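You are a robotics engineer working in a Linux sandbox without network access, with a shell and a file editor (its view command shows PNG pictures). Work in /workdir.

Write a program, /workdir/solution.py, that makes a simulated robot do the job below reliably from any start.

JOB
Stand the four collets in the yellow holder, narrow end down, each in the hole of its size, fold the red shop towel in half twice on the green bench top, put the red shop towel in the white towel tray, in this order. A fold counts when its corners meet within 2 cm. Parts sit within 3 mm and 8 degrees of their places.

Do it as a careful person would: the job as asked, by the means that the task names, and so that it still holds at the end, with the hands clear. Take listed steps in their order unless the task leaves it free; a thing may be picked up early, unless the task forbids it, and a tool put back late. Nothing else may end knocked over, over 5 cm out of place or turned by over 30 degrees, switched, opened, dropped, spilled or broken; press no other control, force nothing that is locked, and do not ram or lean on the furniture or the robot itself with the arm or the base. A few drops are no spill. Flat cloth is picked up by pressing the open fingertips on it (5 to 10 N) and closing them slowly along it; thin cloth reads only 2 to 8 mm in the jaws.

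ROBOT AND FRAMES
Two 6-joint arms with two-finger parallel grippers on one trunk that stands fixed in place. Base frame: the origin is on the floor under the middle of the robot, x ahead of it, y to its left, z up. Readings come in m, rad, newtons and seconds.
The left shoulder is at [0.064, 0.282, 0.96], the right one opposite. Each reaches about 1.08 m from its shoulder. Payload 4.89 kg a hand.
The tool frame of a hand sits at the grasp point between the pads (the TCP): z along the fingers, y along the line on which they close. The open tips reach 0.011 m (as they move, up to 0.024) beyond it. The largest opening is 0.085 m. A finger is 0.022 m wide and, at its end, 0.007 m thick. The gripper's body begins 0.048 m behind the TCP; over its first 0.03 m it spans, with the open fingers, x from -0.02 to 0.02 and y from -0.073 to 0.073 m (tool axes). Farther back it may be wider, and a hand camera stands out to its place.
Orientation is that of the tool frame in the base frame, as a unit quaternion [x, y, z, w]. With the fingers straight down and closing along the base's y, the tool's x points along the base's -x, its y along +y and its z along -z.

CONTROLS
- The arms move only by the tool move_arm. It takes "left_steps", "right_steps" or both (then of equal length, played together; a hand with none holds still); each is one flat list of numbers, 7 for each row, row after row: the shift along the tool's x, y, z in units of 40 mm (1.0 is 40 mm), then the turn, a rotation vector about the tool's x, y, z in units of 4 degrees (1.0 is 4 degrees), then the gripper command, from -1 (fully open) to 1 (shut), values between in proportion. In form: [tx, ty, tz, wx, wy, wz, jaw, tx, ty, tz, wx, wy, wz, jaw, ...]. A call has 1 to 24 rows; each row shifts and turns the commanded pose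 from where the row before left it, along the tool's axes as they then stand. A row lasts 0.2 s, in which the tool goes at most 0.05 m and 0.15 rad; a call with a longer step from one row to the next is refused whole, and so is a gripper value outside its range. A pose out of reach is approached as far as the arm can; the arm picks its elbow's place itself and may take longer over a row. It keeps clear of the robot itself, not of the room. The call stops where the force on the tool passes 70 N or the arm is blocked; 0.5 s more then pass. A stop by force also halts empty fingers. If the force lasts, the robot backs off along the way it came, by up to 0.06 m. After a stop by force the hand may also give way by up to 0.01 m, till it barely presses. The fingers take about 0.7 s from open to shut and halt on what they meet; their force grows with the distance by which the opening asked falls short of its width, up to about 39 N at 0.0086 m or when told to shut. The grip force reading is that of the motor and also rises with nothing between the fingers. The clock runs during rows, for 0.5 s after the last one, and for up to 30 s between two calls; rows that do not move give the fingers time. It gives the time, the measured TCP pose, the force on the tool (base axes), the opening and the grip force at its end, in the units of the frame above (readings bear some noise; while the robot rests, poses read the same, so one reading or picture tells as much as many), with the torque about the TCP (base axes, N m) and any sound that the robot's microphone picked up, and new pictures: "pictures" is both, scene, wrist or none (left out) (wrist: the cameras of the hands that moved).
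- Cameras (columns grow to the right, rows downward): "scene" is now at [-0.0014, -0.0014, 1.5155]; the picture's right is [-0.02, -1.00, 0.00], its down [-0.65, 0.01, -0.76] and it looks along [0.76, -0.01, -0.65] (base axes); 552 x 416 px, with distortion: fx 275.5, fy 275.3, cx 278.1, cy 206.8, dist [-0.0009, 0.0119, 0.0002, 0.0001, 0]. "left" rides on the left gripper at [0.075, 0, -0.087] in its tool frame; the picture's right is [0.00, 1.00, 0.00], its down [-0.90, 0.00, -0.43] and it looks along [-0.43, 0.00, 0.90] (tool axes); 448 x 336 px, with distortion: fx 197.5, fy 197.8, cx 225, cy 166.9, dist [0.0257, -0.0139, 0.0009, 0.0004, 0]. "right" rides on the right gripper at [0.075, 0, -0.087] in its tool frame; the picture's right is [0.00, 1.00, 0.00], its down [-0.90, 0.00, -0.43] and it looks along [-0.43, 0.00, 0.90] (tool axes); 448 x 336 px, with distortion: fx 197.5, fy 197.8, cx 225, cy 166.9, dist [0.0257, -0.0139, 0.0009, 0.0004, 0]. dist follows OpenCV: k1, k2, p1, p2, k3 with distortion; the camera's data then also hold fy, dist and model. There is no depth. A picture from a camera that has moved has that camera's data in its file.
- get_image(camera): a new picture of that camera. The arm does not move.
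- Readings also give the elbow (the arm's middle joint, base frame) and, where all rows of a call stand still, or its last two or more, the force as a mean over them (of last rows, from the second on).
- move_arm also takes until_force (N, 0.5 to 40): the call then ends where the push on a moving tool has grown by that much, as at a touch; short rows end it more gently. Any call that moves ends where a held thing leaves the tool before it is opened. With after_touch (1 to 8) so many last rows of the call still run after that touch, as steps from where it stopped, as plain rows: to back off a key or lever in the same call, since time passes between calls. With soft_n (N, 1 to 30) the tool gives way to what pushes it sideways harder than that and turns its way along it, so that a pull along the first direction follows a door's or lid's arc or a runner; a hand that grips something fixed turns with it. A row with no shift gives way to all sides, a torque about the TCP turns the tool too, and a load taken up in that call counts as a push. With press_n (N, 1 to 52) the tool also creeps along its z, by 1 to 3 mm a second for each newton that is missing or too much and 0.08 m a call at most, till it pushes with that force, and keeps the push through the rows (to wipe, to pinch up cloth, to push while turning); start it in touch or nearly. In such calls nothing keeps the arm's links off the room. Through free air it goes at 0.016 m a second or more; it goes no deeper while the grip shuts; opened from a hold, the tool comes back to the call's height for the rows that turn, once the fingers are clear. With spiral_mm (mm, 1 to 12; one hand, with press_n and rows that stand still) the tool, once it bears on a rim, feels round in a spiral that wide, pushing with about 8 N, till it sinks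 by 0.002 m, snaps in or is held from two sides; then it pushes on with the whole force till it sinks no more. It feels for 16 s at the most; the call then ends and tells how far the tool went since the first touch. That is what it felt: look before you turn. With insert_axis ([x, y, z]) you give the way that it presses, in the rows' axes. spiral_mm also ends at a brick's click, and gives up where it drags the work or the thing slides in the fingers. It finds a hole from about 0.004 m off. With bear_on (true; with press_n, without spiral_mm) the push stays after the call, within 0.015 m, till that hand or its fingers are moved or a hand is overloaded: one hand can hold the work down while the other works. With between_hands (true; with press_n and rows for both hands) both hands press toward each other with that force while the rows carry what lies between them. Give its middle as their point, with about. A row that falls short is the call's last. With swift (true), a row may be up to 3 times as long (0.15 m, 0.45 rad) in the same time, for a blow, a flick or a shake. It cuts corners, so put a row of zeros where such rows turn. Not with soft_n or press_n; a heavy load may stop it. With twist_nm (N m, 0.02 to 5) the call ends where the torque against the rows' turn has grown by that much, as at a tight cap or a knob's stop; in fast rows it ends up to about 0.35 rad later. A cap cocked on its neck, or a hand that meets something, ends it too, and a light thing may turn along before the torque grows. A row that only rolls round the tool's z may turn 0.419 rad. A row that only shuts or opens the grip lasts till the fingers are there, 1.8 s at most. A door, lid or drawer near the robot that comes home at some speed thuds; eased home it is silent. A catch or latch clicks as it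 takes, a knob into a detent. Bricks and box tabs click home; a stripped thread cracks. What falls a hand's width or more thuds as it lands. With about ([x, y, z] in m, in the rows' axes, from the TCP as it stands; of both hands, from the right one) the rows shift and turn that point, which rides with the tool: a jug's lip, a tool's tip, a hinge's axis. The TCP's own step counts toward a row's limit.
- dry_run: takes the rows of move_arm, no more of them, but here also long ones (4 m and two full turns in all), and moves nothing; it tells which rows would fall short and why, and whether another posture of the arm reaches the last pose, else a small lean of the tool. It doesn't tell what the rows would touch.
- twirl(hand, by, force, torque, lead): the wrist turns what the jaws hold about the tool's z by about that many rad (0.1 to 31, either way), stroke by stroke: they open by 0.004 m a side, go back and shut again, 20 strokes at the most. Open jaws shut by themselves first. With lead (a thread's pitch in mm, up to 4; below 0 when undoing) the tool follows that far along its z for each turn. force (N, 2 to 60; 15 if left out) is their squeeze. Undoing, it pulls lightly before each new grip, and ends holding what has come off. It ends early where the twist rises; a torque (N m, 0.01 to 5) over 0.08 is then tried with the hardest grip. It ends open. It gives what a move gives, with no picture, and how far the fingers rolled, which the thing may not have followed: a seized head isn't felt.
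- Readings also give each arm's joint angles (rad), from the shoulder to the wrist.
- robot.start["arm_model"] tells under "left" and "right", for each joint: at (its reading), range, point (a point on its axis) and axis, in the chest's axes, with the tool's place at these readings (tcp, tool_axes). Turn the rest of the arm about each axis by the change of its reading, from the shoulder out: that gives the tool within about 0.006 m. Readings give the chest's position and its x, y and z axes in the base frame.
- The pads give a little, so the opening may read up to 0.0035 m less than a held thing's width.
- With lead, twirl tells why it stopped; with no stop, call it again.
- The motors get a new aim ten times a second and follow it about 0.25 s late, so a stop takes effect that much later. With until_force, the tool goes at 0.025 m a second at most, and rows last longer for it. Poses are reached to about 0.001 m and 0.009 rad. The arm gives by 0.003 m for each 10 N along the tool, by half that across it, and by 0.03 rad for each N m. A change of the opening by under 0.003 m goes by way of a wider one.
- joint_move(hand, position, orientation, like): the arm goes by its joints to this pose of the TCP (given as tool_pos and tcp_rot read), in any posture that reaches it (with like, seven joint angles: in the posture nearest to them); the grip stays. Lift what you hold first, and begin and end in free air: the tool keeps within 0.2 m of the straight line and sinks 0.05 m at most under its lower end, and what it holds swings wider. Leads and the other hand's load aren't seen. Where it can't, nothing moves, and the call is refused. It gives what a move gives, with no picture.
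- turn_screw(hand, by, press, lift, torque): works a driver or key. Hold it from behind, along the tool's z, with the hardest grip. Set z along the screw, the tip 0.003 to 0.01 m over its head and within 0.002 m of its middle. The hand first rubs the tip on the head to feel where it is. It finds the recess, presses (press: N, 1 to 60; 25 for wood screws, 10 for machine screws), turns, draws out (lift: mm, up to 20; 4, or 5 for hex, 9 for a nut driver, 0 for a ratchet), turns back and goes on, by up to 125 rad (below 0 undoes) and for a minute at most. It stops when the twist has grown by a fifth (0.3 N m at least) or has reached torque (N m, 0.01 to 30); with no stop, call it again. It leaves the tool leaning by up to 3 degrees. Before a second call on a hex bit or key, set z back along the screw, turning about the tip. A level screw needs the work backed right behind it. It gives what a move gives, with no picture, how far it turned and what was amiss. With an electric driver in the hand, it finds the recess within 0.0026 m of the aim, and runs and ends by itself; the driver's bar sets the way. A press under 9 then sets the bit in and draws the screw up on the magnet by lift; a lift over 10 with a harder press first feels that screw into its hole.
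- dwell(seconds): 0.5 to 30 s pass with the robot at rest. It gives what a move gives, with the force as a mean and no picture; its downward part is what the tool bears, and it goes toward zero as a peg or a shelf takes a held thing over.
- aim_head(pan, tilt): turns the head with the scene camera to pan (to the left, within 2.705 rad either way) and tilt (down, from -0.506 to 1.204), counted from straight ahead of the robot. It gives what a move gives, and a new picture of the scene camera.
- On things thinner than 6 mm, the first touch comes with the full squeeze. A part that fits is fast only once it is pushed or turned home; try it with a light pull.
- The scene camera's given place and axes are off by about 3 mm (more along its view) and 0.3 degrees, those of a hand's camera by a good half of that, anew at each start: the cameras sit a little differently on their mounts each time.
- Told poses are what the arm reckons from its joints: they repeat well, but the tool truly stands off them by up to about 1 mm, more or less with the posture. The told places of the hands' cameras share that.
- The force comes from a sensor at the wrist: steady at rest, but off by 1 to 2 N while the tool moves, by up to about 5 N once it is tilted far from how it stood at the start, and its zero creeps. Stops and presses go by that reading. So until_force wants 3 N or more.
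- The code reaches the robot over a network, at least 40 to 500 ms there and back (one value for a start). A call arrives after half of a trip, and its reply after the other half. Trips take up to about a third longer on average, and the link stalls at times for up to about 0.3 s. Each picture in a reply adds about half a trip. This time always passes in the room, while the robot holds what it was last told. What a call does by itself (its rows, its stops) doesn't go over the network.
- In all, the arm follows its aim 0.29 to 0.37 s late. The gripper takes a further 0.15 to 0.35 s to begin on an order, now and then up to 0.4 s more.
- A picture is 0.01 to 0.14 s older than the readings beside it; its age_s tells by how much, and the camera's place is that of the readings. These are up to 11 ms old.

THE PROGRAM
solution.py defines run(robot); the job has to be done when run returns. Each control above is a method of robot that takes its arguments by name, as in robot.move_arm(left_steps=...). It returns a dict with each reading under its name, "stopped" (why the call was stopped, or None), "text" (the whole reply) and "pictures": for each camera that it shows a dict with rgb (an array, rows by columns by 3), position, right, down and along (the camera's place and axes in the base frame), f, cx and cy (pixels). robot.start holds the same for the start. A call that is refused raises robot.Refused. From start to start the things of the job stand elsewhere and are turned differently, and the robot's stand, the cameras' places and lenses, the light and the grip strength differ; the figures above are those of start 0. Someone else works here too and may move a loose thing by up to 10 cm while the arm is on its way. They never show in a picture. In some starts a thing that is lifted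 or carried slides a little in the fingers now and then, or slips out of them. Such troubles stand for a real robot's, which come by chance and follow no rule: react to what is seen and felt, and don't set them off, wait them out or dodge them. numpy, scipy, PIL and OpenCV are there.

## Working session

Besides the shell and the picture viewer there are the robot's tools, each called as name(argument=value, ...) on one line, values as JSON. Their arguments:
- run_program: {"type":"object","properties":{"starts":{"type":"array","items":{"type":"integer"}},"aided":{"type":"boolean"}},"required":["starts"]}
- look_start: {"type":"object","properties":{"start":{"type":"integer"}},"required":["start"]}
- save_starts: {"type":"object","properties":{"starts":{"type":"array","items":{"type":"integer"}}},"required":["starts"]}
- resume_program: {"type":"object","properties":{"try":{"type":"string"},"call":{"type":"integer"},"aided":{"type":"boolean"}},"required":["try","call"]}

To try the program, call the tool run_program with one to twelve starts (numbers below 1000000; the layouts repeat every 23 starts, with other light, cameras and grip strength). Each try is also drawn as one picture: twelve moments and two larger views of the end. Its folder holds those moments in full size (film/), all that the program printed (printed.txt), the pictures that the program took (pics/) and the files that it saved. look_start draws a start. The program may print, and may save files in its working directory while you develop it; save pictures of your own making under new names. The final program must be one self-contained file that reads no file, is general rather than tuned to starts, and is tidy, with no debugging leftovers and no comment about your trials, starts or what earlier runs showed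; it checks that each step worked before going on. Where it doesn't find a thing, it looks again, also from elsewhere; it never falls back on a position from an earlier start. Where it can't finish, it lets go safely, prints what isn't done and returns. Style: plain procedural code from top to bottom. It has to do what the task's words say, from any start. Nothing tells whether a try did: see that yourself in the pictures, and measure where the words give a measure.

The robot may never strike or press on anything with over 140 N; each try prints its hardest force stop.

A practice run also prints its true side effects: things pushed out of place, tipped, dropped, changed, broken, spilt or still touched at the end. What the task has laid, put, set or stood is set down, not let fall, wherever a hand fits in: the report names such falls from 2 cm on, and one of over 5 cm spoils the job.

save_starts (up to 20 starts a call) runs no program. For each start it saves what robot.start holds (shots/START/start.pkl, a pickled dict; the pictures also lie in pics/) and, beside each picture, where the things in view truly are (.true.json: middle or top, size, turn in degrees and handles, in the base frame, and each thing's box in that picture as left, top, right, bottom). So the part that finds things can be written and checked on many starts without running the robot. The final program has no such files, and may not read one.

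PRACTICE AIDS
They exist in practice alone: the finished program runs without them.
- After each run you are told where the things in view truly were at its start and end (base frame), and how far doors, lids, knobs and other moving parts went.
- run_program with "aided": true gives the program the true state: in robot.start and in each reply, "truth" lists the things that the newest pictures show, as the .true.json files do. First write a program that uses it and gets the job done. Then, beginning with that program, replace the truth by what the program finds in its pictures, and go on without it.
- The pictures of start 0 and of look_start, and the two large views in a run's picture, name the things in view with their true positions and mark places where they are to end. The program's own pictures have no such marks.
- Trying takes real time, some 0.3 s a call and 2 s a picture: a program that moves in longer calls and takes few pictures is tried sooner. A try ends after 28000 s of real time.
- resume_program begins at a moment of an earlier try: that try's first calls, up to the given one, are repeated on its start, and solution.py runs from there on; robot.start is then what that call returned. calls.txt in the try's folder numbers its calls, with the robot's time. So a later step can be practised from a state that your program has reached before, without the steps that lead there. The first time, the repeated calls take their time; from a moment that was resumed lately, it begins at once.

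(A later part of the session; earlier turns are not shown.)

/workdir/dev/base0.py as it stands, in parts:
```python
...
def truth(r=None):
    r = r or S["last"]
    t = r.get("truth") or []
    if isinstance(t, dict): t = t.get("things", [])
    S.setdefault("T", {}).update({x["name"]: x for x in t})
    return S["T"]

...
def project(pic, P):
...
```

run_program(starts=[0,1,2,3,4,5,6,7,8,9,10,11], aided=true)

```text
start 0: the program ran to its end; ended at 12 s after 5 calls; force stops 0; side effects: none; picture: runs/011_start0/film.png
truly, at the start (base frame, m): large collet middle [0.672, 0.079, 0.763], turned 126.0 degrees; medium collet middle [0.766, 0.313, 0.76], turned 34.0 degrees; small collet middle [0.831, 0.218, 0.757], turned -157.0 degrees; tiny collet middle [0.978, 0.296, 0.756], turned 134.0 degrees; red shop towel middle [0.849, -0.184, 0.755], its own corners [[0.825, -0.226, 0.741], [0.932, -0.284, 0.773], [0.964, -0.197, 0.741], [0.773, -0.032, 0.741]], 32% lying open; green bench top top [0.97, -0.15, 0.74], turned -90.0 degrees
truly, at the end (base frame, m): large collet middle [0.672, 0.079, 0.763], turned 126.0 degrees; medium collet middle [0.766, 0.313, 0.76], turned 34.0 degrees; small collet middle [0.831, 0.218, 0.757], turned -157.0 degrees; tiny collet middle [0.978, 0.296, 0.756], turned 134.0 degrees; red shop towel middle [0.849, -0.184, 0.755], its own corners [[0.825, -0.226, 0.741], [0.932, -0.284, 0.773], [0.964, -0.197, 0.741], [0.773, -0.032, 0.741]], 32% lying open; green bench top top [0.97, -0.15, 0.74], turned -90.0 degrees; white towel tray top [0.87, -0.479, 0.744], turned -59.0 degrees; white towel tray middle [0.87, -0.479, 0.755], turned -59.0 degrees

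start 1: the program ran to its end; ended at 12 s after 5 calls; force stops 0; side effects: none; picture: runs/011_start1/film.png
truly, at the start (base frame, m): large collet middle [0.742, 0.373, 0.763], turned -153.0 degrees; medium collet middle [0.937, 0.158, 0.76], turned -174.0 degrees; small collet middle [0.744, 0.462, 0.757], turned -78.0 degrees; tiny collet middle [0.67, 0.219, 0.756], turned 106.0 degrees; red shop towel middle [0.872, -0.086, 0.76], its own corners [[0.856, -0.143, 0.741], [0.96, -0.179, 0.777], [0.938, -0.047, 0.741], [0.765, 0.034, 0.741]], 29% lying open; green bench top top [0.97, -0.05, 0.74], turned -90.0 degrees; white towel tray top [0.913, -0.442, 0.744], turned -68.0 degrees
truly, at the end (base frame, m): large collet middle [0.742, 0.373, 0.763], turned -153.0 degrees; medium collet middle [0.937, 0.158, 0.76], turned -174.0 degrees; small collet middle [0.744, 0.462, 0.757], turned -78.0 degrees; tiny collet middle [0.67, 0.219, 0.756], turned 106.0 degrees; red shop towel middle [0.872, -0.086, 0.76], its own corners [[0.856, -0.143, 0.741], [0.96, -0.179, 0.777], [0.938, -0.047, 0.741], [0.765, 0.034, 0.741]], 29% lying open; green bench top top [0.97, -0.05, 0.74], turned -90.0 degrees; white towel tray top [0.913, -0.442, 0.744], turned -68.0 degrees; white towel tray middle [0.913, -0.442, 0.755], turned -68.0 degrees

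start 2: the program ran to its end; ended at 14 s after 5 calls; force stops 0; side effects: none; picture: runs/011_start2/film.png
truly, at the start (base frame, m): large collet middle [0.735, 0.329, 0.763], turned 173.0 degrees; medium collet middle [0.792, 0.28, 0.76], turned 0.0 degrees; small collet middle [0.981, 0.243, 0.757], turned 69.0 degrees; tiny collet middle [0.68, 0.241, 0.756], turned 36.0 degrees; red shop towel middle [0.838, -0.085, 0.759], its own corners [[0.827, -0.133, 0.741], [0.937, -0.163, 0.776], [0.943, -0.059, 0.741], [0.713, 0.004, 0.741]], 29% lying open; green bench top top [0.97, -0.1, 0.74], turned -90.0 degrees; white towel tray top [0.914, -0.459, 0.744], turned -72.0 degrees
truly, at the end (base frame, m): large collet middle [0.735, 0.329, 0.763], turned 173.0 degrees; medium collet middle [0.792, 0.28, 0.76], turned 0.0 degrees; small collet middle [0.981, 0.243, 0.757], turned 69.0 degrees; tiny collet middle [0.68, 0.241, 0.756], turned 36.0 degrees; red shop towel middle [0.838, -0.085, 0.759], its own corners [[0.827, -0.133, 0.741], [0.937, -0.163, 0.776], [0.943, -0.059, 0.741], [0.713, 0.004, 0.741]], 29% lying open; green bench top top [0.97, -0.1, 0.74], turned -90.0 degrees; white towel tray top [0.914, -0.459, 0.744], turned -72.0 degrees; white towel tray middle [0.914, -0.459, 0.755], turned -72.0 degrees

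start 3: the program ran to its end; ended at 13 s after 5 calls; force stops 0; side effects: none; picture: runs/011_start3/film.png
truly, at the start (base frame, m): large collet middle [0.64, 0.268, 0.763], turned 144.0 degrees; medium collet middle [0.68, 0.47, 0.76], turned 31.0 degrees; small collet middle [0.866, 0.35, 0.757], turned 71.0 degrees; tiny collet middle [0.781, 0.49, 0.756], turned -66.0 degrees; red shop towel middle [0.887, 0.006, 0.758], its own corners [[0.89, -0.04, 0.741], [1.006, -0.044, 0.776], [1.001, 0.052, 0.741], [0.746, 0.094, 0.741]], 30% lying open; green bench top top [0.97, 0.0, 0.74], turned -90.0 degrees; white towel tray top [0.853, -0.293, 0.744], turned -106.0 degrees
truly, at the end (base frame, m): large collet middle [0.64, 0.268, 0.763], turned 144.0 degrees; medium collet middle [0.68, 0.47, 0.76], turned 31.0 degrees; small collet middle [0.866, 0.35, 0.757], turned 71.0 degrees; tiny collet middle [0.781, 0.49, 0.756], turned -66.0 degrees; red shop towel middle [0.887, 0.006, 0.758], its own corners [[0.89, -0.04, 0.741], [1.006, -0.044, 0.776], [1.001, 0.052, 0.741], [0.746, 0.094, 0.741]], 30% lying open; green bench top top [0.97, 0.0, 0.74], turned -90.0 degrees; white towel tray top [0.853, -0.293, 0.744], turned -106.0 degrees; white towel tray middle [0.853, -0.293, 0.755], turned -106.0 degrees

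start 4: the program ran to its end; ended at 12 s after 5 calls; force stops 0; side effects: none; picture: runs/011_start4/film.png
truly, at the start (base frame, m): large collet middle [0.953, 0.338, 0.763], turned 123.0 degrees; medium collet middle [0.664, 0.223, 0.76], turned 87.0 degrees; small collet middle [0.686, 0.345, 0.757], turned -26.0 degrees; tiny collet middle [0.783, 0.457, 0.756], turned -26.0 degrees; red shop towel middle [0.886, 0.016, 0.758], its own corners [[0.871, -0.033, 0.741], [1.0, -0.047, 0.776], [0.964, 0.003, 0.741], [0.779, 0.109, 0.741]], 29% lying open; green bench top top [0.97, -0.05, 0.74], turned -90.0 degrees; white towel tray top [0.869, -0.45, 0.744], turned -85.0 degrees
truly, at the end (base frame, m): large collet middle [0.953, 0.338, 0.763], turned 123.0 degrees; medium collet middle [0.664, 0.223, 0.76], turned 87.0 degrees; small collet middle [0.686, 0.345, 0.757], turned -26.0 degrees; tiny collet middle [0.783, 0.457, 0.756], turned -26.0 degrees; red shop towel middle [0.886, 0.016, 0.758], its own corners [[0.871, -0.033, 0.741], [1.0, -0.047, 0.776], [0.964, 0.003, 0.741], [0.779, 0.109, 0.741]], 29% lying open; green bench top top [0.97, -0.05, 0.74], turned -90.0 degrees; white towel tray top [0.869, -0.45, 0.744], turned -85.0 degrees; white towel tray middle [0.869, -0.45, 0.755], turned -85.0 degrees

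start 5: the program ran to its end; ended at 14 s after 5 calls; force stops 0; side effects: none; picture: runs/011_start5/film.png
truly, at the start (base frame, m): large collet middle [0.929, 0.417, 0.763], turned 61.0 degrees; medium collet middle [0.966, 0.35, 0.76], turned 91.0 degrees; small collet middle [0.701, 0.311, 0.757], turned -153.0 degrees; tiny collet middle [0.849, 0.327, 0.756], turned -30.0 degrees; red shop towel middle [0.947, 0.004, 0.76], its own corners [[0.93, -0.048, 0.741], [1.032, -0.095, 0.777], [0.982, -0.041, 0.769], [0.861, 0.135, 0.741]], 25% lying open; green bench top top [0.97, -0.05, 0.74], turned -90.0 degrees; white towel tray top [0.783, -0.327, 0.744], turned -92.0 degrees; white towel tray middle [0.783, -0.327, 0.755], turned -92.0 degrees
truly, at the end (base frame, m): large collet middle [0.929, 0.417, 0.763], turned 61.0 degrees; medium collet middle [0.966, 0.35, 0.76], turned 91.0 degrees; small collet middle [0.701, 0.311, 0.757], turned -153.0 degrees; tiny collet middle [0.849, 0.327, 0.756], turned -30.0 degrees; red shop towel middle [0.947, 0.004, 0.76], its own corners [[0.93, -0.048, 0.741], [1.032, -0.095, 0.777], [0.982, -0.041, 0.769], [0.861, 0.135, 0.741]], 25% lying open; green bench top top [0.97, -0.05, 0.74], turned -90.0 degrees; white towel tray top [0.783, -0.327, 0.744], turned -92.0 degrees; white towel tray middle [0.783, -0.327, 0.755], turned -92.0 degrees

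start 6: the program ran to its end; ended at 13 s after 5 calls; force stops 0; side effects: none; picture: runs/011_start6/film.png
truly, at the start (base frame, m): large collet middle [0.862, 0.478, 0.763], turned 27.0 degrees; medium collet middle [1.032, 0.371, 0.76], turned -126.0 degrees; small collet middle [0.884, 0.402, 0.757], turned -5.0 degrees; tiny collet middle [0.652, 0.474, 0.756], turned 75.0 degrees; red shop towel middle [0.865, 0.14, 0.757], its own corners [[0.844, 0.086, 0.741], [0.946, 0.037, 0.776], [0.953, 0.147, 0.741], [0.765, 0.281, 0.741]], 30% lying open; green bench top top [0.97, 0.05, 0.74], turned -90.0 degrees; white towel tray top [0.812, -0.343, 0.744], turned -85.0 degrees; white towel tray middle [0.812, -0.343, 0.755], turned -85.0 degrees
truly, at the end (base frame, m): large collet middle [0.862, 0.478, 0.763], turned 27.0 degrees; medium collet middle [1.032, 0.371, 0.76], turned -126.0 degrees; small collet middle [0.884, 0.402, 0.757], turned -5.0 degrees; tiny collet middle [0.652, 0.474, 0.756], turned 75.0 degrees; red shop towel middle [0.865, 0.14, 0.757], its own corners [[0.844, 0.086, 0.741], [0.946, 0.037, 0.776], [0.953, 0.147, 0.741], [0.765, 0.281, 0.741]], 30% lying open; green bench top top [0.97, 0.05, 0.74], turned -90.0 degrees; white towel tray top [0.812, -0.343, 0.744], turned -85.0 degrees; white towel tray middle [0.812, -0.343, 0.755], turned -85.0 degrees

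start 7: the program ran to its end; ended at 13 s after 5 calls; force stops 0; side effects: none; picture: runs/011_start7/film.png
truly, at the start (base frame, m): large collet middle [0.839, 0.341, 0.763], turned -156.0 degrees; medium collet middle [0.758, 0.455, 0.76], turned 174.0 degrees; small collet middle [0.936, 0.439, 0.757], turned -10.0 degrees; tiny collet middle [0.648, 0.172, 0.756], turned -96.0 degrees; red shop towel middle [0.866, -0.076, 0.758], its own corners [[0.829, -0.118, 0.741], [0.923, -0.192, 0.776], [0.961, -0.076, 0.741], [0.785, 0.058, 0.741]], 29% lying open; green bench top top [0.97, -0.05, 0.74], turned -90.0 degrees; white towel tray top [0.909, -0.429, 0.744], turned -109.0 degrees
truly, at the end (base frame, m): large collet middle [0.839, 0.341, 0.763], turned -156.0 degrees; medium collet middle [0.758, 0.455, 0.76], turned 174.0 degrees; small collet middle [0.936, 0.439, 0.757], turned -10.0 degrees; tiny collet middle [0.648, 0.172, 0.756], turned -96.0 degrees; red shop towel middle [0.866, -0.076, 0.758], its own corners [[0.829, -0.118, 0.741], [0.923, -0.192, 0.776], [0.961, -0.076, 0.741], [0.785, 0.058, 0.741]], 29% lying open; green bench top top [0.97, -0.05, 0.74], turned -90.0 degrees; white towel tray top [0.909, -0.429, 0.744], turned -109.0 degrees; white towel tray middle [0.909, -0.429, 0.755], turned -109.0 degrees

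start 8: the program ran to its end; ended at 14 s after 5 calls; force stops 0; side effects: none; picture: runs/011_start8/film.png
truly, at the start (base frame, m): large collet middle [0.677, 0.367, 0.763], turned 39.0 degrees; medium collet middle [0.729, 0.215, 0.76], turned 24.0 degrees; small collet middle [0.808, 0.223, 0.757], turned 10.0 degrees; tiny collet middle [0.957, 0.249, 0.756], turned -8.0 degrees; red shop towel middle [0.945, -0.097, 0.758], its own corners [[0.952, -0.149, 0.741], [1.063, -0.152, 0.776], [0.997, -0.083, 0.741], [0.791, -0.042, 0.741]], 27% lying open; white towel tray top [0.787, -0.479, 0.744], turned -90.0 degrees
truly, at the end (base frame, m): large collet middle [0.677, 0.367, 0.763], turned 39.0 degrees; medium collet middle [0.729, 0.215, 0.76], turned 24.0 degrees; small collet middle [0.808, 0.223, 0.757], turned 10.0 degrees; tiny collet middle [0.957, 0.249, 0.756], turned -8.0 degrees; red shop towel middle [0.945, -0.097, 0.758], its own corners [[0.952, -0.149, 0.741], [1.063, -0.152, 0.776], [0.997, -0.083, 0.741], [0.791, -0.042, 0.741]], 27% lying open; green bench top top [0.97, -0.15, 0.74], turned -90.0 degrees; white towel tray top [0.787, -0.479, 0.744], turned -90.0 degrees; white towel tray middle [0.787, -0.479, 0.755], turned -90.0 degrees

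start 9: the program ran to its end; ended at 12 s after 5 calls; force stops 0; side effects: none; picture: runs/011_start9/film.png
truly, at the start (base frame, m): large collet middle [0.827, 0.424, 0.763], turned 132.0 degrees; medium collet middle [0.733, 0.582, 0.76], turned -113.0 degrees; small collet middle [0.661, 0.385, 0.757], turned 69.0 degrees; tiny collet middle [0.981, 0.372, 0.756], turned 125.0 degrees; red shop towel middle [0.878, 0.044, 0.757], its own corners [[0.86, -0.007, 0.741], [0.94, -0.068, 0.753], [0.976, 0.08, 0.741], [0.827, 0.178, 0.741]], 33% lying open; green bench top top [0.97, 0.05, 0.74], turned -90.0 degrees; white towel tray top [0.851, -0.362, 0.744], turned -84.0 degrees
truly, at the end (base frame, m): large collet middle [0.827, 0.424, 0.763], turned 132.0 degrees; medium collet middle [0.733, 0.582, 0.76], turned -113.0 degrees; small collet middle [0.661, 0.385, 0.757], turned 69.0 degrees; tiny collet middle [0.981, 0.372, 0.756], turned 125.0 degrees; red shop towel middle [0.878, 0.044, 0.757], its own corners [[0.86, -0.007, 0.741], [0.94, -0.068, 0.753], [0.976, 0.08, 0.741], [0.827, 0.178, 0.741]], 33% lying open; green bench top top [0.97, 0.05, 0.74], turned -90.0 degrees; white towel tray top [0.851, -0.362, 0.744], turned -84.0 degrees; white towel tray middle [0.851, -0.362, 0.755], turned -84.0 degrees

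start 10: the program ran to its end; ended at 13 s after 5 calls; force stops 0; side effects: none; picture: runs/011_start10/film.png
truly, at the start (base frame, m): large collet middle [0.852, 0.279, 0.763], turned -111.0 degrees; medium collet middle [0.66, 0.256, 0.76], turned -62.0 degrees; small collet middle [0.785, 0.278, 0.757], turned -123.0 degrees; tiny collet middle [0.96, 0.277, 0.756], turned 104.0 degrees; red shop towel middle [0.831, -0.068, 0.759], its own corners [[0.799, -0.115, 0.741], [0.881, -0.175, 0.762], [0.924, -0.108, 0.741], [0.775, 0.039, 0.741]], 28% lying open; green bench top top [0.97, -0.1, 0.74], turned -90.0 degrees; white towel tray top [0.814, -0.477, 0.744], turned -99.0 degrees
truly, at the end (base frame, m): large collet middle [0.852, 0.279, 0.763], turned -111.0 degrees; medium collet middle [0.66, 0.256, 0.76], turned -62.0 degrees; small collet middle [0.785, 0.278, 0.757], turned -123.0 degrees; tiny collet middle [0.96, 0.277, 0.756], turned 104.0 degrees; red shop towel middle [0.831, -0.068, 0.759], its own corners [[0.799, -0.115, 0.741], [0.881, -0.175, 0.762], [0.924, -0.108, 0.741], [0.775, 0.039, 0.741]], 28% lying open; green bench top top [0.97, -0.1, 0.74], turned -90.0 degrees; white towel tray top [0.814, -0.477, 0.744], turned -99.0 degrees; white towel tray middle [0.814, -0.477, 0.755], turned -99.0 degrees

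start 11: the program ran to its end; ended at 14 s after 5 calls; force stops 0; side effects: none; picture: runs/011_start11/film.png
truly, at the start (base frame, m): large collet middle [0.909, 0.33, 0.763], turned 59.0 degrees; medium collet middle [0.836, 0.376, 0.76], turned 121.0 degrees; small collet middle [0.801, 0.317, 0.757], turned 170.0 degrees; tiny collet middle [0.668, 0.4, 0.756], turned -8.0 degrees; red shop towel middle [0.848, -0.044, 0.757], its own corners [[0.829, -0.102, 0.741], [0.929, -0.153, 0.776], [0.929, -0.051, 0.741], [0.777, 0.004, 0.744]], 29% lying open; green bench top top [0.97, -0.05, 0.74], turned -90.0 degrees; white towel tray top [0.918, -0.455, 0.744], turned -66.0 degrees
truly, at the end (base frame, m): large collet middle [0.909, 0.33, 0.763], turned 59.0 degrees; medium collet middle [0.836, 0.376, 0.76], turned 121.0 degrees; small collet middle [0.801, 0.317, 0.757], turned 170.0 degrees; tiny collet middle [0.668, 0.4, 0.756], turned -8.0 degrees; red shop towel middle [0.848, -0.044, 0.757], its own corners [[0.829, -0.102, 0.741], [0.929, -0.153, 0.776], [0.929, -0.051, 0.741], [0.777, 0.004, 0.744]], 29% lying open; green bench top top [0.97, -0.05, 0.74], turned -90.0 degrees; white towel tray top [0.918, -0.455, 0.744], turned -66.0 degrees; white towel tray middle [0.918, -0.455, 0.755], turned -66.0 degrees
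```

run_program(starts=[12,13,14,15,16,17,18,19,20,21,22], aided=true)

```text
start 12: the program ran to its end; ended at 13 s after 5 calls; force stops 0; side effects: none; picture: runs/012_start12/film.png
truly, at the start (base frame, m): large collet middle [0.751, 0.486, 0.763], turned -48.0 degrees; medium collet middle [0.882, 0.31, 0.76], turned -160.0 degrees; small collet middle [0.829, 0.375, 0.757], turned -20.0 degrees; red shop towel middle [0.869, 0.034, 0.758], its own corners [[0.85, -0.016, 0.741], [0.944, -0.085, 0.775], [0.957, 0.022, 0.741], [0.748, 0.162, 0.741]], 27% lying open; green bench top top [0.97, -0.05, 0.74], turned -90.0 degrees; white towel tray top [0.938, -0.407, 0.744], turned -108.0 degrees
truly, at the end (base frame, m): medium collet middle [0.882, 0.31, 0.76], turned -160.0 degrees; small collet middle [0.829, 0.375, 0.757], turned -20.0 degrees; tiny collet middle [0.848, 0.181, 0.756], turned -123.0 degrees; red shop towel middle [0.869, 0.034, 0.758], its own corners [[0.85, -0.016, 0.741], [0.944, -0.085, 0.775], [0.957, 0.022, 0.741], [0.748, 0.162, 0.741]], 27% lying open; green bench top top [0.97, -0.05, 0.74], turned -90.0 degrees; white towel tray top [0.938, -0.407, 0.744], turned -108.0 degrees; white towel tray middle [0.938, -0.407, 0.755], turned -108.0 degrees

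start 13: the program ran to its end; ended at 15 s after 5 calls; force stops 0; side effects: none; picture: runs/012_start13/film.png
truly, at the start (base frame, m): large collet middle [0.932, 0.243, 0.763], turned -145.0 degrees; medium collet middle [0.801, 0.274, 0.76], turned -90.0 degrees; small collet middle [0.796, 0.355, 0.757], turned -126.0 degrees; tiny collet middle [0.711, 0.323, 0.756], turned 5.0 degrees; red shop towel middle [0.952, -0.097, 0.758], its own corners [[0.932, -0.147, 0.741], [1.036, -0.187, 0.776], [1.064, -0.088, 0.741], [0.845, 0.009, 0.741]], 31% lying open; green bench top top [0.97, -0.1, 0.74], turned -90.0 degrees; white towel tray top [0.819, -0.473, 0.744], turned -117.0 degrees
truly, at the end (base frame, m): large collet middle [0.932, 0.243, 0.763], turned -145.0 degrees; medium collet middle [0.801, 0.274, 0.76], turned -90.0 degrees; small collet middle [0.796, 0.355, 0.757], turned -126.0 degrees; tiny collet middle [0.711, 0.323, 0.756], turned 5.0 degrees; red shop towel middle [0.952, -0.097, 0.758], its own corners [[0.932, -0.147, 0.741], [1.036, -0.187, 0.776], [1.064, -0.088, 0.741], [0.845, 0.009, 0.741]], 31% lying open; green bench top top [0.97, -0.1, 0.74], turned -90.0 degrees; white towel tray top [0.819, -0.473, 0.744], turned -117.0 degrees; white towel tray middle [0.819, -0.473, 0.755], turned -117.0 degrees

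start 14: the program ran to its end; ended at 15 s after 5 calls; force stops 0; side effects: none; picture: runs/012_start14/film.png
truly, at the start (base frame, m): large collet middle [0.679, 0.345, 0.763], turned -150.0 degrees; medium collet middle [0.937, 0.264, 0.76], turned 172.0 degrees; small collet middle [0.834, 0.304, 0.757], turned -104.0 degrees; tiny collet middle [0.715, 0.287, 0.756], turned 104.0 degrees; red shop towel middle [0.888, -0.071, 0.759], its own corners [[0.896, -0.115, 0.741], [1.009, -0.1, 0.777], [0.927, -0.092, 0.772], [0.777, 0.02, 0.741]], 23% lying open; green bench top top [0.97, -0.1, 0.74], turned -90.0 degrees; white towel tray top [0.881, -0.411, 0.744], turned -80.0 degrees; white towel tray middle [0.881, -0.411, 0.755], turned -80.0 degrees
truly, at the end (base frame, m): large collet middle [0.679, 0.345, 0.763], turned -150.0 degrees; medium collet middle [0.937, 0.264, 0.76], turned 172.0 degrees; small collet middle [0.834, 0.304, 0.757], turned -104.0 degrees; tiny collet middle [0.715, 0.287, 0.756], turned 104.0 degrees; red shop towel middle [0.888, -0.071, 0.759], its own corners [[0.896, -0.115, 0.741], [1.009, -0.1, 0.777], [0.927, -0.092, 0.772], [0.777, 0.02, 0.741]], 23% lying open; green bench top top [0.97, -0.1, 0.74], turned -90.0 degrees; white towel tray top [0.881, -0.411, 0.744], turned -80.0 degrees; white towel tray middle [0.881, -0.411, 0.755], turned -80.0 degrees

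start 15: the program ran to its end; ended at 13 s after 5 calls; force stops 0; side effects: none; picture: runs/012_start15/film.png
truly, at the start (base frame, m): large collet middle [0.915, 0.491, 0.763], turned -46.0 degrees; medium collet middle [0.908, 0.383, 0.76], turned -51.0 degrees; small collet middle [0.717, 0.488, 0.757], turned 31.0 degrees; tiny collet middle [0.848, 0.375, 0.756], turned -143.0 degrees; red shop towel middle [0.906, 0.046, 0.759], its own corners [[0.88, 0.0, 0.741], [0.973, -0.063, 0.776], [0.894, -0.008, 0.783], [0.828, 0.183, 0.741]], 24% lying open; green bench top top [0.97, 0.0, 0.74], turned -90.0 degrees; white towel tray top [0.817, -0.246, 0.744], turned -100.0 degrees
truly, at the end (base frame, m): large collet middle [0.915, 0.491, 0.763], turned -46.0 degrees; medium collet middle [0.908, 0.383, 0.76], turned -51.0 degrees; small collet middle [0.717, 0.488, 0.757], turned 31.0 degrees; tiny collet middle [0.848, 0.375, 0.756], turned -143.0 degrees; red shop towel middle [0.906, 0.046, 0.759], its own corners [[0.88, 0.0, 0.741], [0.973, -0.063, 0.776], [0.894, -0.008, 0.783], [0.828, 0.183, 0.741]], 24% lying open; green bench top top [0.97, 0.0, 0.74], turned -90.0 degrees; white towel tray top [0.817, -0.246, 0.744], turned -100.0 degrees; white towel tray middle [0.817, -0.246, 0.755], turned -100.0 degrees

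start 16: the program ran to its end; ended at 13 s after 5 calls; force stops 0; side effects: none; picture: runs/012_start16/film.png
truly, at the start (base frame, m): large collet middle [0.874, 0.371, 0.763], turned 82.0 degrees; medium collet middle [0.708, 0.319, 0.76], turned 106.0 degrees; small collet middle [0.753, 0.432, 0.757], turned 132.0 degrees; tiny collet middle [0.846, 0.155, 0.756], turned -38.0 degrees; red shop towel middle [0.901, -0.074, 0.758], its own corners [[0.9, -0.118, 0.741], [1.02, -0.142, 0.775], [0.942, -0.122, 0.782], [0.754, 0.026, 0.741]], 26% lying open; green bench top top [0.97, -0.1, 0.74], turned -90.0 degrees; white towel tray top [0.89, -0.356, 0.744], turned -87.0 degrees
truly, at the end (base frame, m): large collet middle [0.874, 0.371, 0.763], turned 82.0 degrees; medium collet middle [0.708, 0.319, 0.76], turned 106.0 degrees; tiny collet middle [0.846, 0.155, 0.756], turned -38.0 degrees; red shop towel middle [0.901, -0.074, 0.758], its own corners [[0.9, -0.118, 0.741], [1.02, -0.142, 0.775], [0.942, -0.122, 0.782], [0.754, 0.026, 0.741]], 26% lying open; green bench top top [0.97, -0.1, 0.74], turned -90.0 degrees; white towel tray top [0.89, -0.356, 0.744], turned -87.0 degrees; white towel tray middle [0.89, -0.356, 0.755], turned -87.0 degrees

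start 17: the program ran to its end; ended at 15 s after 5 calls; force stops 0; side effects: none; picture: runs/012_start17/film.png
truly, at the start (base frame, m): large collet middle [0.753, 0.214, 0.763], turned 171.0 degrees; medium collet middle [0.768, 0.426, 0.76], turned 85.0 degrees; small collet middle [0.858, 0.199, 0.757], turned 27.0 degrees; tiny collet middle [0.953, 0.193, 0.756], turned -96.0 degrees; red shop towel middle [0.836, -0.11, 0.758], its own corners [[0.812, -0.151, 0.741], [0.906, -0.213, 0.776], [0.931, -0.112, 0.741], [0.747, 0.008, 0.741]], 30% lying open; green bench top top [0.97, -0.15, 0.74], turned -90.0 degrees; white towel tray top [0.771, -0.506, 0.744], turned -90.0 degrees
truly, at the end (base frame, m): large collet middle [0.753, 0.214, 0.763], turned 171.0 degrees; small collet middle [0.858, 0.199, 0.757], turned 27.0 degrees; tiny collet middle [0.953, 0.193, 0.756], turned -96.0 degrees; red shop towel middle [0.836, -0.11, 0.758], its own corners [[0.812, -0.151, 0.741], [0.906, -0.213, 0.776], [0.931, -0.112, 0.741], [0.747, 0.008, 0.741]], 30% lying open; green bench top top [0.97, -0.15, 0.74], turned -90.0 degrees; white towel tray top [0.771, -0.506, 0.744], turned -90.0 degrees; white towel tray middle [0.771, -0.506, 0.755], turned -90.0 degrees

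start 18: the program ran to its end; ended at 16 s after 5 calls; force stops 0; side effects: none; picture: runs/012_start18/film.png
truly, at the start (base frame, m): large collet middle [0.757, 0.229, 0.763], turned 123.0 degrees; medium collet middle [0.926, 0.413, 0.76], turned 175.0 degrees; small collet middle [0.778, 0.498, 0.757], turned -77.0 degrees; tiny collet middle [0.732, 0.347, 0.756], turned 135.0 degrees; red shop towel middle [0.915, -0.02, 0.757], its own corners [[0.912, -0.066, 0.741], [1.027, -0.073, 0.777], [1.039, 0.062, 0.741], [0.775, 0.072, 0.741]], 34% lying open; white towel tray top [0.817, -0.337, 0.744], turned -115.0 degrees; white towel tray middle [0.817, -0.337, 0.755], turned -115.0 degrees
truly, at the end (base frame, m): large collet middle [0.757, 0.229, 0.763], turned 123.0 degrees; medium collet middle [0.926, 0.413, 0.76], turned 175.0 degrees; small collet middle [0.778, 0.498, 0.757], turned -77.0 degrees; tiny collet middle [0.732, 0.347, 0.756], turned 135.0 degrees; red shop towel middle [0.915, -0.02, 0.757], its own corners [[0.912, -0.066, 0.741], [1.027, -0.073, 0.777], [1.039, 0.062, 0.741], [0.775, 0.072, 0.741]], 34% lying open; green bench top top [0.97, 0.0, 0.74], turned -90.0 degrees; white towel tray top [0.817, -0.337, 0.744], turned -115.0 degrees; white towel tray middle [0.817, -0.337, 0.755], turned -115.0 degrees

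start 19: the program ran to its end; ended at 17 s after 5 calls; force stops 0; side effects: none; picture: runs/012_start19/film.png
truly, at the start (base frame, m): large collet middle [0.978, 0.42, 0.763], turned -88.0 degrees; medium collet middle [0.668, 0.466, 0.76], turned -99.0 degrees; small collet middle [0.754, 0.388, 0.757], turned -158.0 degrees; tiny collet middle [0.965, 0.369, 0.756], turned 79.0 degrees; red shop towel middle [0.897, -0.038, 0.757], its own corners [[0.889, -0.089, 0.741], [1.0, -0.121, 0.776], [0.992, -0.047, 0.741], [0.811, 0.114, 0.741]], 29% lying open; white towel tray top [0.929, -0.308, 0.744], turned -95.0 degrees
truly, at the end (base frame, m): large collet middle [0.978, 0.42, 0.763], turned -88.0 degrees; medium collet middle [0.668, 0.466, 0.76], turned -99.0 degrees; small collet middle [0.754, 0.388, 0.757], turned -158.0 degrees; tiny collet middle [0.965, 0.369, 0.756], turned 79.0 degrees; red shop towel middle [0.897, -0.038, 0.757], its own corners [[0.889, -0.089, 0.741], [1.0, -0.121, 0.776], [0.992, -0.047, 0.741], [0.811, 0.114, 0.741]], 29% lying open; green bench top top [0.97, 0.0, 0.74], turned -90.0 degrees; white towel tray top [0.929, -0.308, 0.744], turned -95.0 degrees; white towel tray middle [0.929, -0.308, 0.755], turned -95.0 degrees

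start 20: the program ran to its end; ended at 14 s after 5 calls; force stops 0; side effects: none; picture: runs/012_start20/film.png
truly, at the start (base frame, m): large collet middle [0.794, 0.436, 0.763], turned 134.0 degrees; medium collet middle [0.756, 0.316, 0.76], turned 79.0 degrees; small collet middle [0.894, 0.323, 0.757], turned -140.0 degrees; tiny collet middle [0.693, 0.493, 0.756], turned -129.0 degrees; red shop towel middle [0.88, 0.026, 0.756], its own corners [[0.865, -0.017, 0.741], [0.968, -0.067, 0.776], [0.996, 0.022, 0.741], [0.806, 0.141, 0.741]], 31% lying open; green bench top top [0.97, -0.05, 0.74], turned -90.0 degrees; white towel tray top [0.909, -0.337, 0.744], turned -113.0 degrees
truly, at the end (base frame, m): large collet middle [0.794, 0.436, 0.763], turned 134.0 degrees; medium collet middle [0.756, 0.316, 0.76], turned 79.0 degrees; small collet middle [0.894, 0.323, 0.757], turned -140.0 degrees; red shop towel middle [0.88, 0.026, 0.756], its own corners [[0.865, -0.017, 0.741], [0.968, -0.067, 0.776], [0.996, 0.022, 0.741], [0.806, 0.141, 0.741]], 31% lying open; green bench top top [0.97, -0.05, 0.74], turned -90.0 degrees; white towel tray top [0.909, -0.337, 0.744], turned -113.0 degrees; white towel tray middle [0.909, -0.337, 0.755], turned -113.0 degrees

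start 21: the program ran to its end; ended at 14 s after 5 calls; force stops 0; side effects: none; picture: runs/012_start21/film.png
truly, at the start (base frame, m): large collet middle [0.811, 0.421, 0.763], turned 17.0 degrees; medium collet middle [0.709, 0.192, 0.76], turned 67.0 degrees; small collet middle [0.751, 0.352, 0.757], turned -70.0 degrees; tiny collet middle [0.842, 0.325, 0.756], turned -92.0 degrees; red shop towel middle [0.855, -0.075, 0.76], its own corners [[0.864, -0.117, 0.741], [0.985, -0.098, 0.774], [0.937, -0.051, 0.741], [0.7, 0.0, 0.741]], 25% lying open; green bench top top [0.97, -0.05, 0.74], turned -90.0 degrees; white towel tray top [0.918, -0.422, 0.744], turned -68.0 degrees
truly, at the end (base frame, m): large collet middle [0.811, 0.421, 0.763], turned 17.0 degrees; medium collet middle [0.709, 0.192, 0.76], turned 67.0 degrees; small collet middle [0.751, 0.352, 0.757], turned -70.0 degrees; tiny collet middle [0.842, 0.325, 0.756], turned -92.0 degrees; red shop towel middle [0.855, -0.075, 0.76], its own corners [[0.864, -0.117, 0.741], [0.985, -0.098, 0.774], [0.937, -0.051, 0.741], [0.7, 0.0, 0.741]], 25% lying open; green bench top top [0.97, -0.05, 0.74], turned -90.0 degrees; white towel tray top [0.918, -0.422, 0.744], turned -68.0 degrees; white towel tray middle [0.918, -0.422, 0.755], turned -68.0 degrees

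start 22: the program ran to its end; ended at 14 s after 5 calls; force stops 0; side effects: none; picture: runs/012_start22/film.png
truly, at the start (base frame, m): large collet middle [0.685, 0.308, 0.763], turned -104.0 degrees; medium collet middle [0.917, 0.392, 0.76], turned 59.0 degrees; small collet middle [0.947, 0.224, 0.757], turned 111.0 degrees; tiny collet middle [0.797, 0.383, 0.756], turned 39.0 degrees; red shop towel middle [0.818, -0.013, 0.757], its own corners [[0.808, -0.067, 0.741], [0.925, -0.065, 0.775], [0.918, 0.037, 0.741], [0.679, 0.053, 0.741]], 31% lying open; green bench top top [0.97, -0.05, 0.74], turned -90.0 degrees; white towel tray top [0.912, -0.377, 0.744], turned -98.0 degrees
truly, at the end (base frame, m): large collet middle [0.685, 0.308, 0.763], turned -104.0 degrees; medium collet middle [0.917, 0.392, 0.76], turned 59.0 degrees; small collet middle [0.947, 0.224, 0.757], turned 111.0 degrees; tiny collet middle [0.797, 0.383, 0.756], turned 39.0 degrees; red shop towel middle [0.818, -0.013, 0.757], its own corners [[0.808, -0.067, 0.741], [0.925, -0.065, 0.775], [0.918, 0.037, 0.741], [0.679, 0.053, 0.741]], 31% lying open; green bench top top [0.97, -0.05, 0.74], turned -90.0 degrees; white towel tray top [0.912, -0.377, 0.744], turned -98.0 degrees; white towel tray middle [0.912, -0.377, 0.755], turned -98.0 degrees
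```

```bash
cd /workdir; cat > dev/dv.py <<'EOF'
import cv2, json, glob, numpy as np, os
np.set_printoptions(precision=4, suppress=True, linewidth=160)
def load(f):
    d=json.load(open(f[:-4]+'.json'))
    d={k:(np.array(v,float) if isinstance(v,list) else v) for k,v in d.items()}
    d['rgb']=cv2.imread(f)[:,:,::-1].copy(); d['file']=f
    return d
def survey(s):
    d=f'/workdir/runs/{"011" if s<12 else "012"}_start{s}'
    g=lambda c:[load(f) for f in sorted(glob.glob(f'{d}/pics/*_{c}.png'))[1:]]
    return g('scene')[0],g('left'),g('right'),json.load(open(d+'/truth.json'))
def mont(ims,cols,out='/workdir/v/a.png',labels=None,sc=1):
    ims=[cv2.resize(i,None,fx=sc,fy=sc,interpolation=cv2.INTER_AREA if sc<1 else cv2.INTER_CUBIC) for i in ims]
    ims=[np.dstack([i]*3) if i.ndim==2 else i for i in ims]
    H=max(i.shape[0] for i in ims); W=max(i.shape[1] for i in ims)
    rows=-(-len(ims)//cols); M=np.zeros((rows*H,cols*W,3),np.uint8)
    for k,im in enumerate(ims):
        M[k//cols*H:k//cols*H+im.shape[0],k%cols*W:k%cols*W+im.shape[1]]=im[:,:,::-1]
        cv2.putText(M,str(labels[k] if labels else k),(k%cols*W+2,k//cols*H+13),0,0.45,(255,0,255),1)
    cv2.imwrite(out,M)
EOF
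cd dev; python3 - <<'EOF'
from dv import *
from base0 import project
ims=[]
for s in range(23):
    sc,L,R,T=survey(s); t=T['red shop towel']
    p=R[1]; im=p['rgb'].copy()
    for k,uv in enumerate(project(p,np.array(t['own_corners']))):
        cv2.circle(im,tuple(uv.round().astype(int)),5,(0,0,255),1); 
    c=project(p,t['centre'])
    ims.append(cv2.getRectSubPix(im,(230,190),(float(c[0])+10,float(c[1]))))
    if s%4==0: print(sc['rgb'].shape,sc['f'],p['rgb'].shape,p['f'],L[0]['f'],p['dist'],p['model'])
mont(ims,6,sc=1.35)
EOF
```

```text
(416, 552, 3) 275.5 (336, 448, 3) 197.5 197.5 [ 0.0257 -0.0139  0.0009  0.0004  0.    ] radial
(416, 552, 3) 240.7 (336, 448, 3) 197.5 197.5 [ 0.0257 -0.0139  0.0009  0.0004  0.    ] radial
(416, 552, 3) 270.2 (336, 448, 3) 197.5 197.5 [ 0.0257 -0.0139  0.0009  0.0004  0.    ] radial
(416, 552, 3) 224.5 (336, 448, 3) 197.5 197.5 [ 0.0257 -0.0139  0.0009  0.0004  0.    ] radial
(416, 552, 3) 232.5 (336, 448, 3) 197.5 197.5 [ 0.0257 -0.0139  0.0009  0.0004  0.    ] radial
(416, 552, 3) 252.0 (336, 448, 3) 197.5 197.5 [ 0.0257 -0.0139  0.0009  0.0004  0.    ] radial
```

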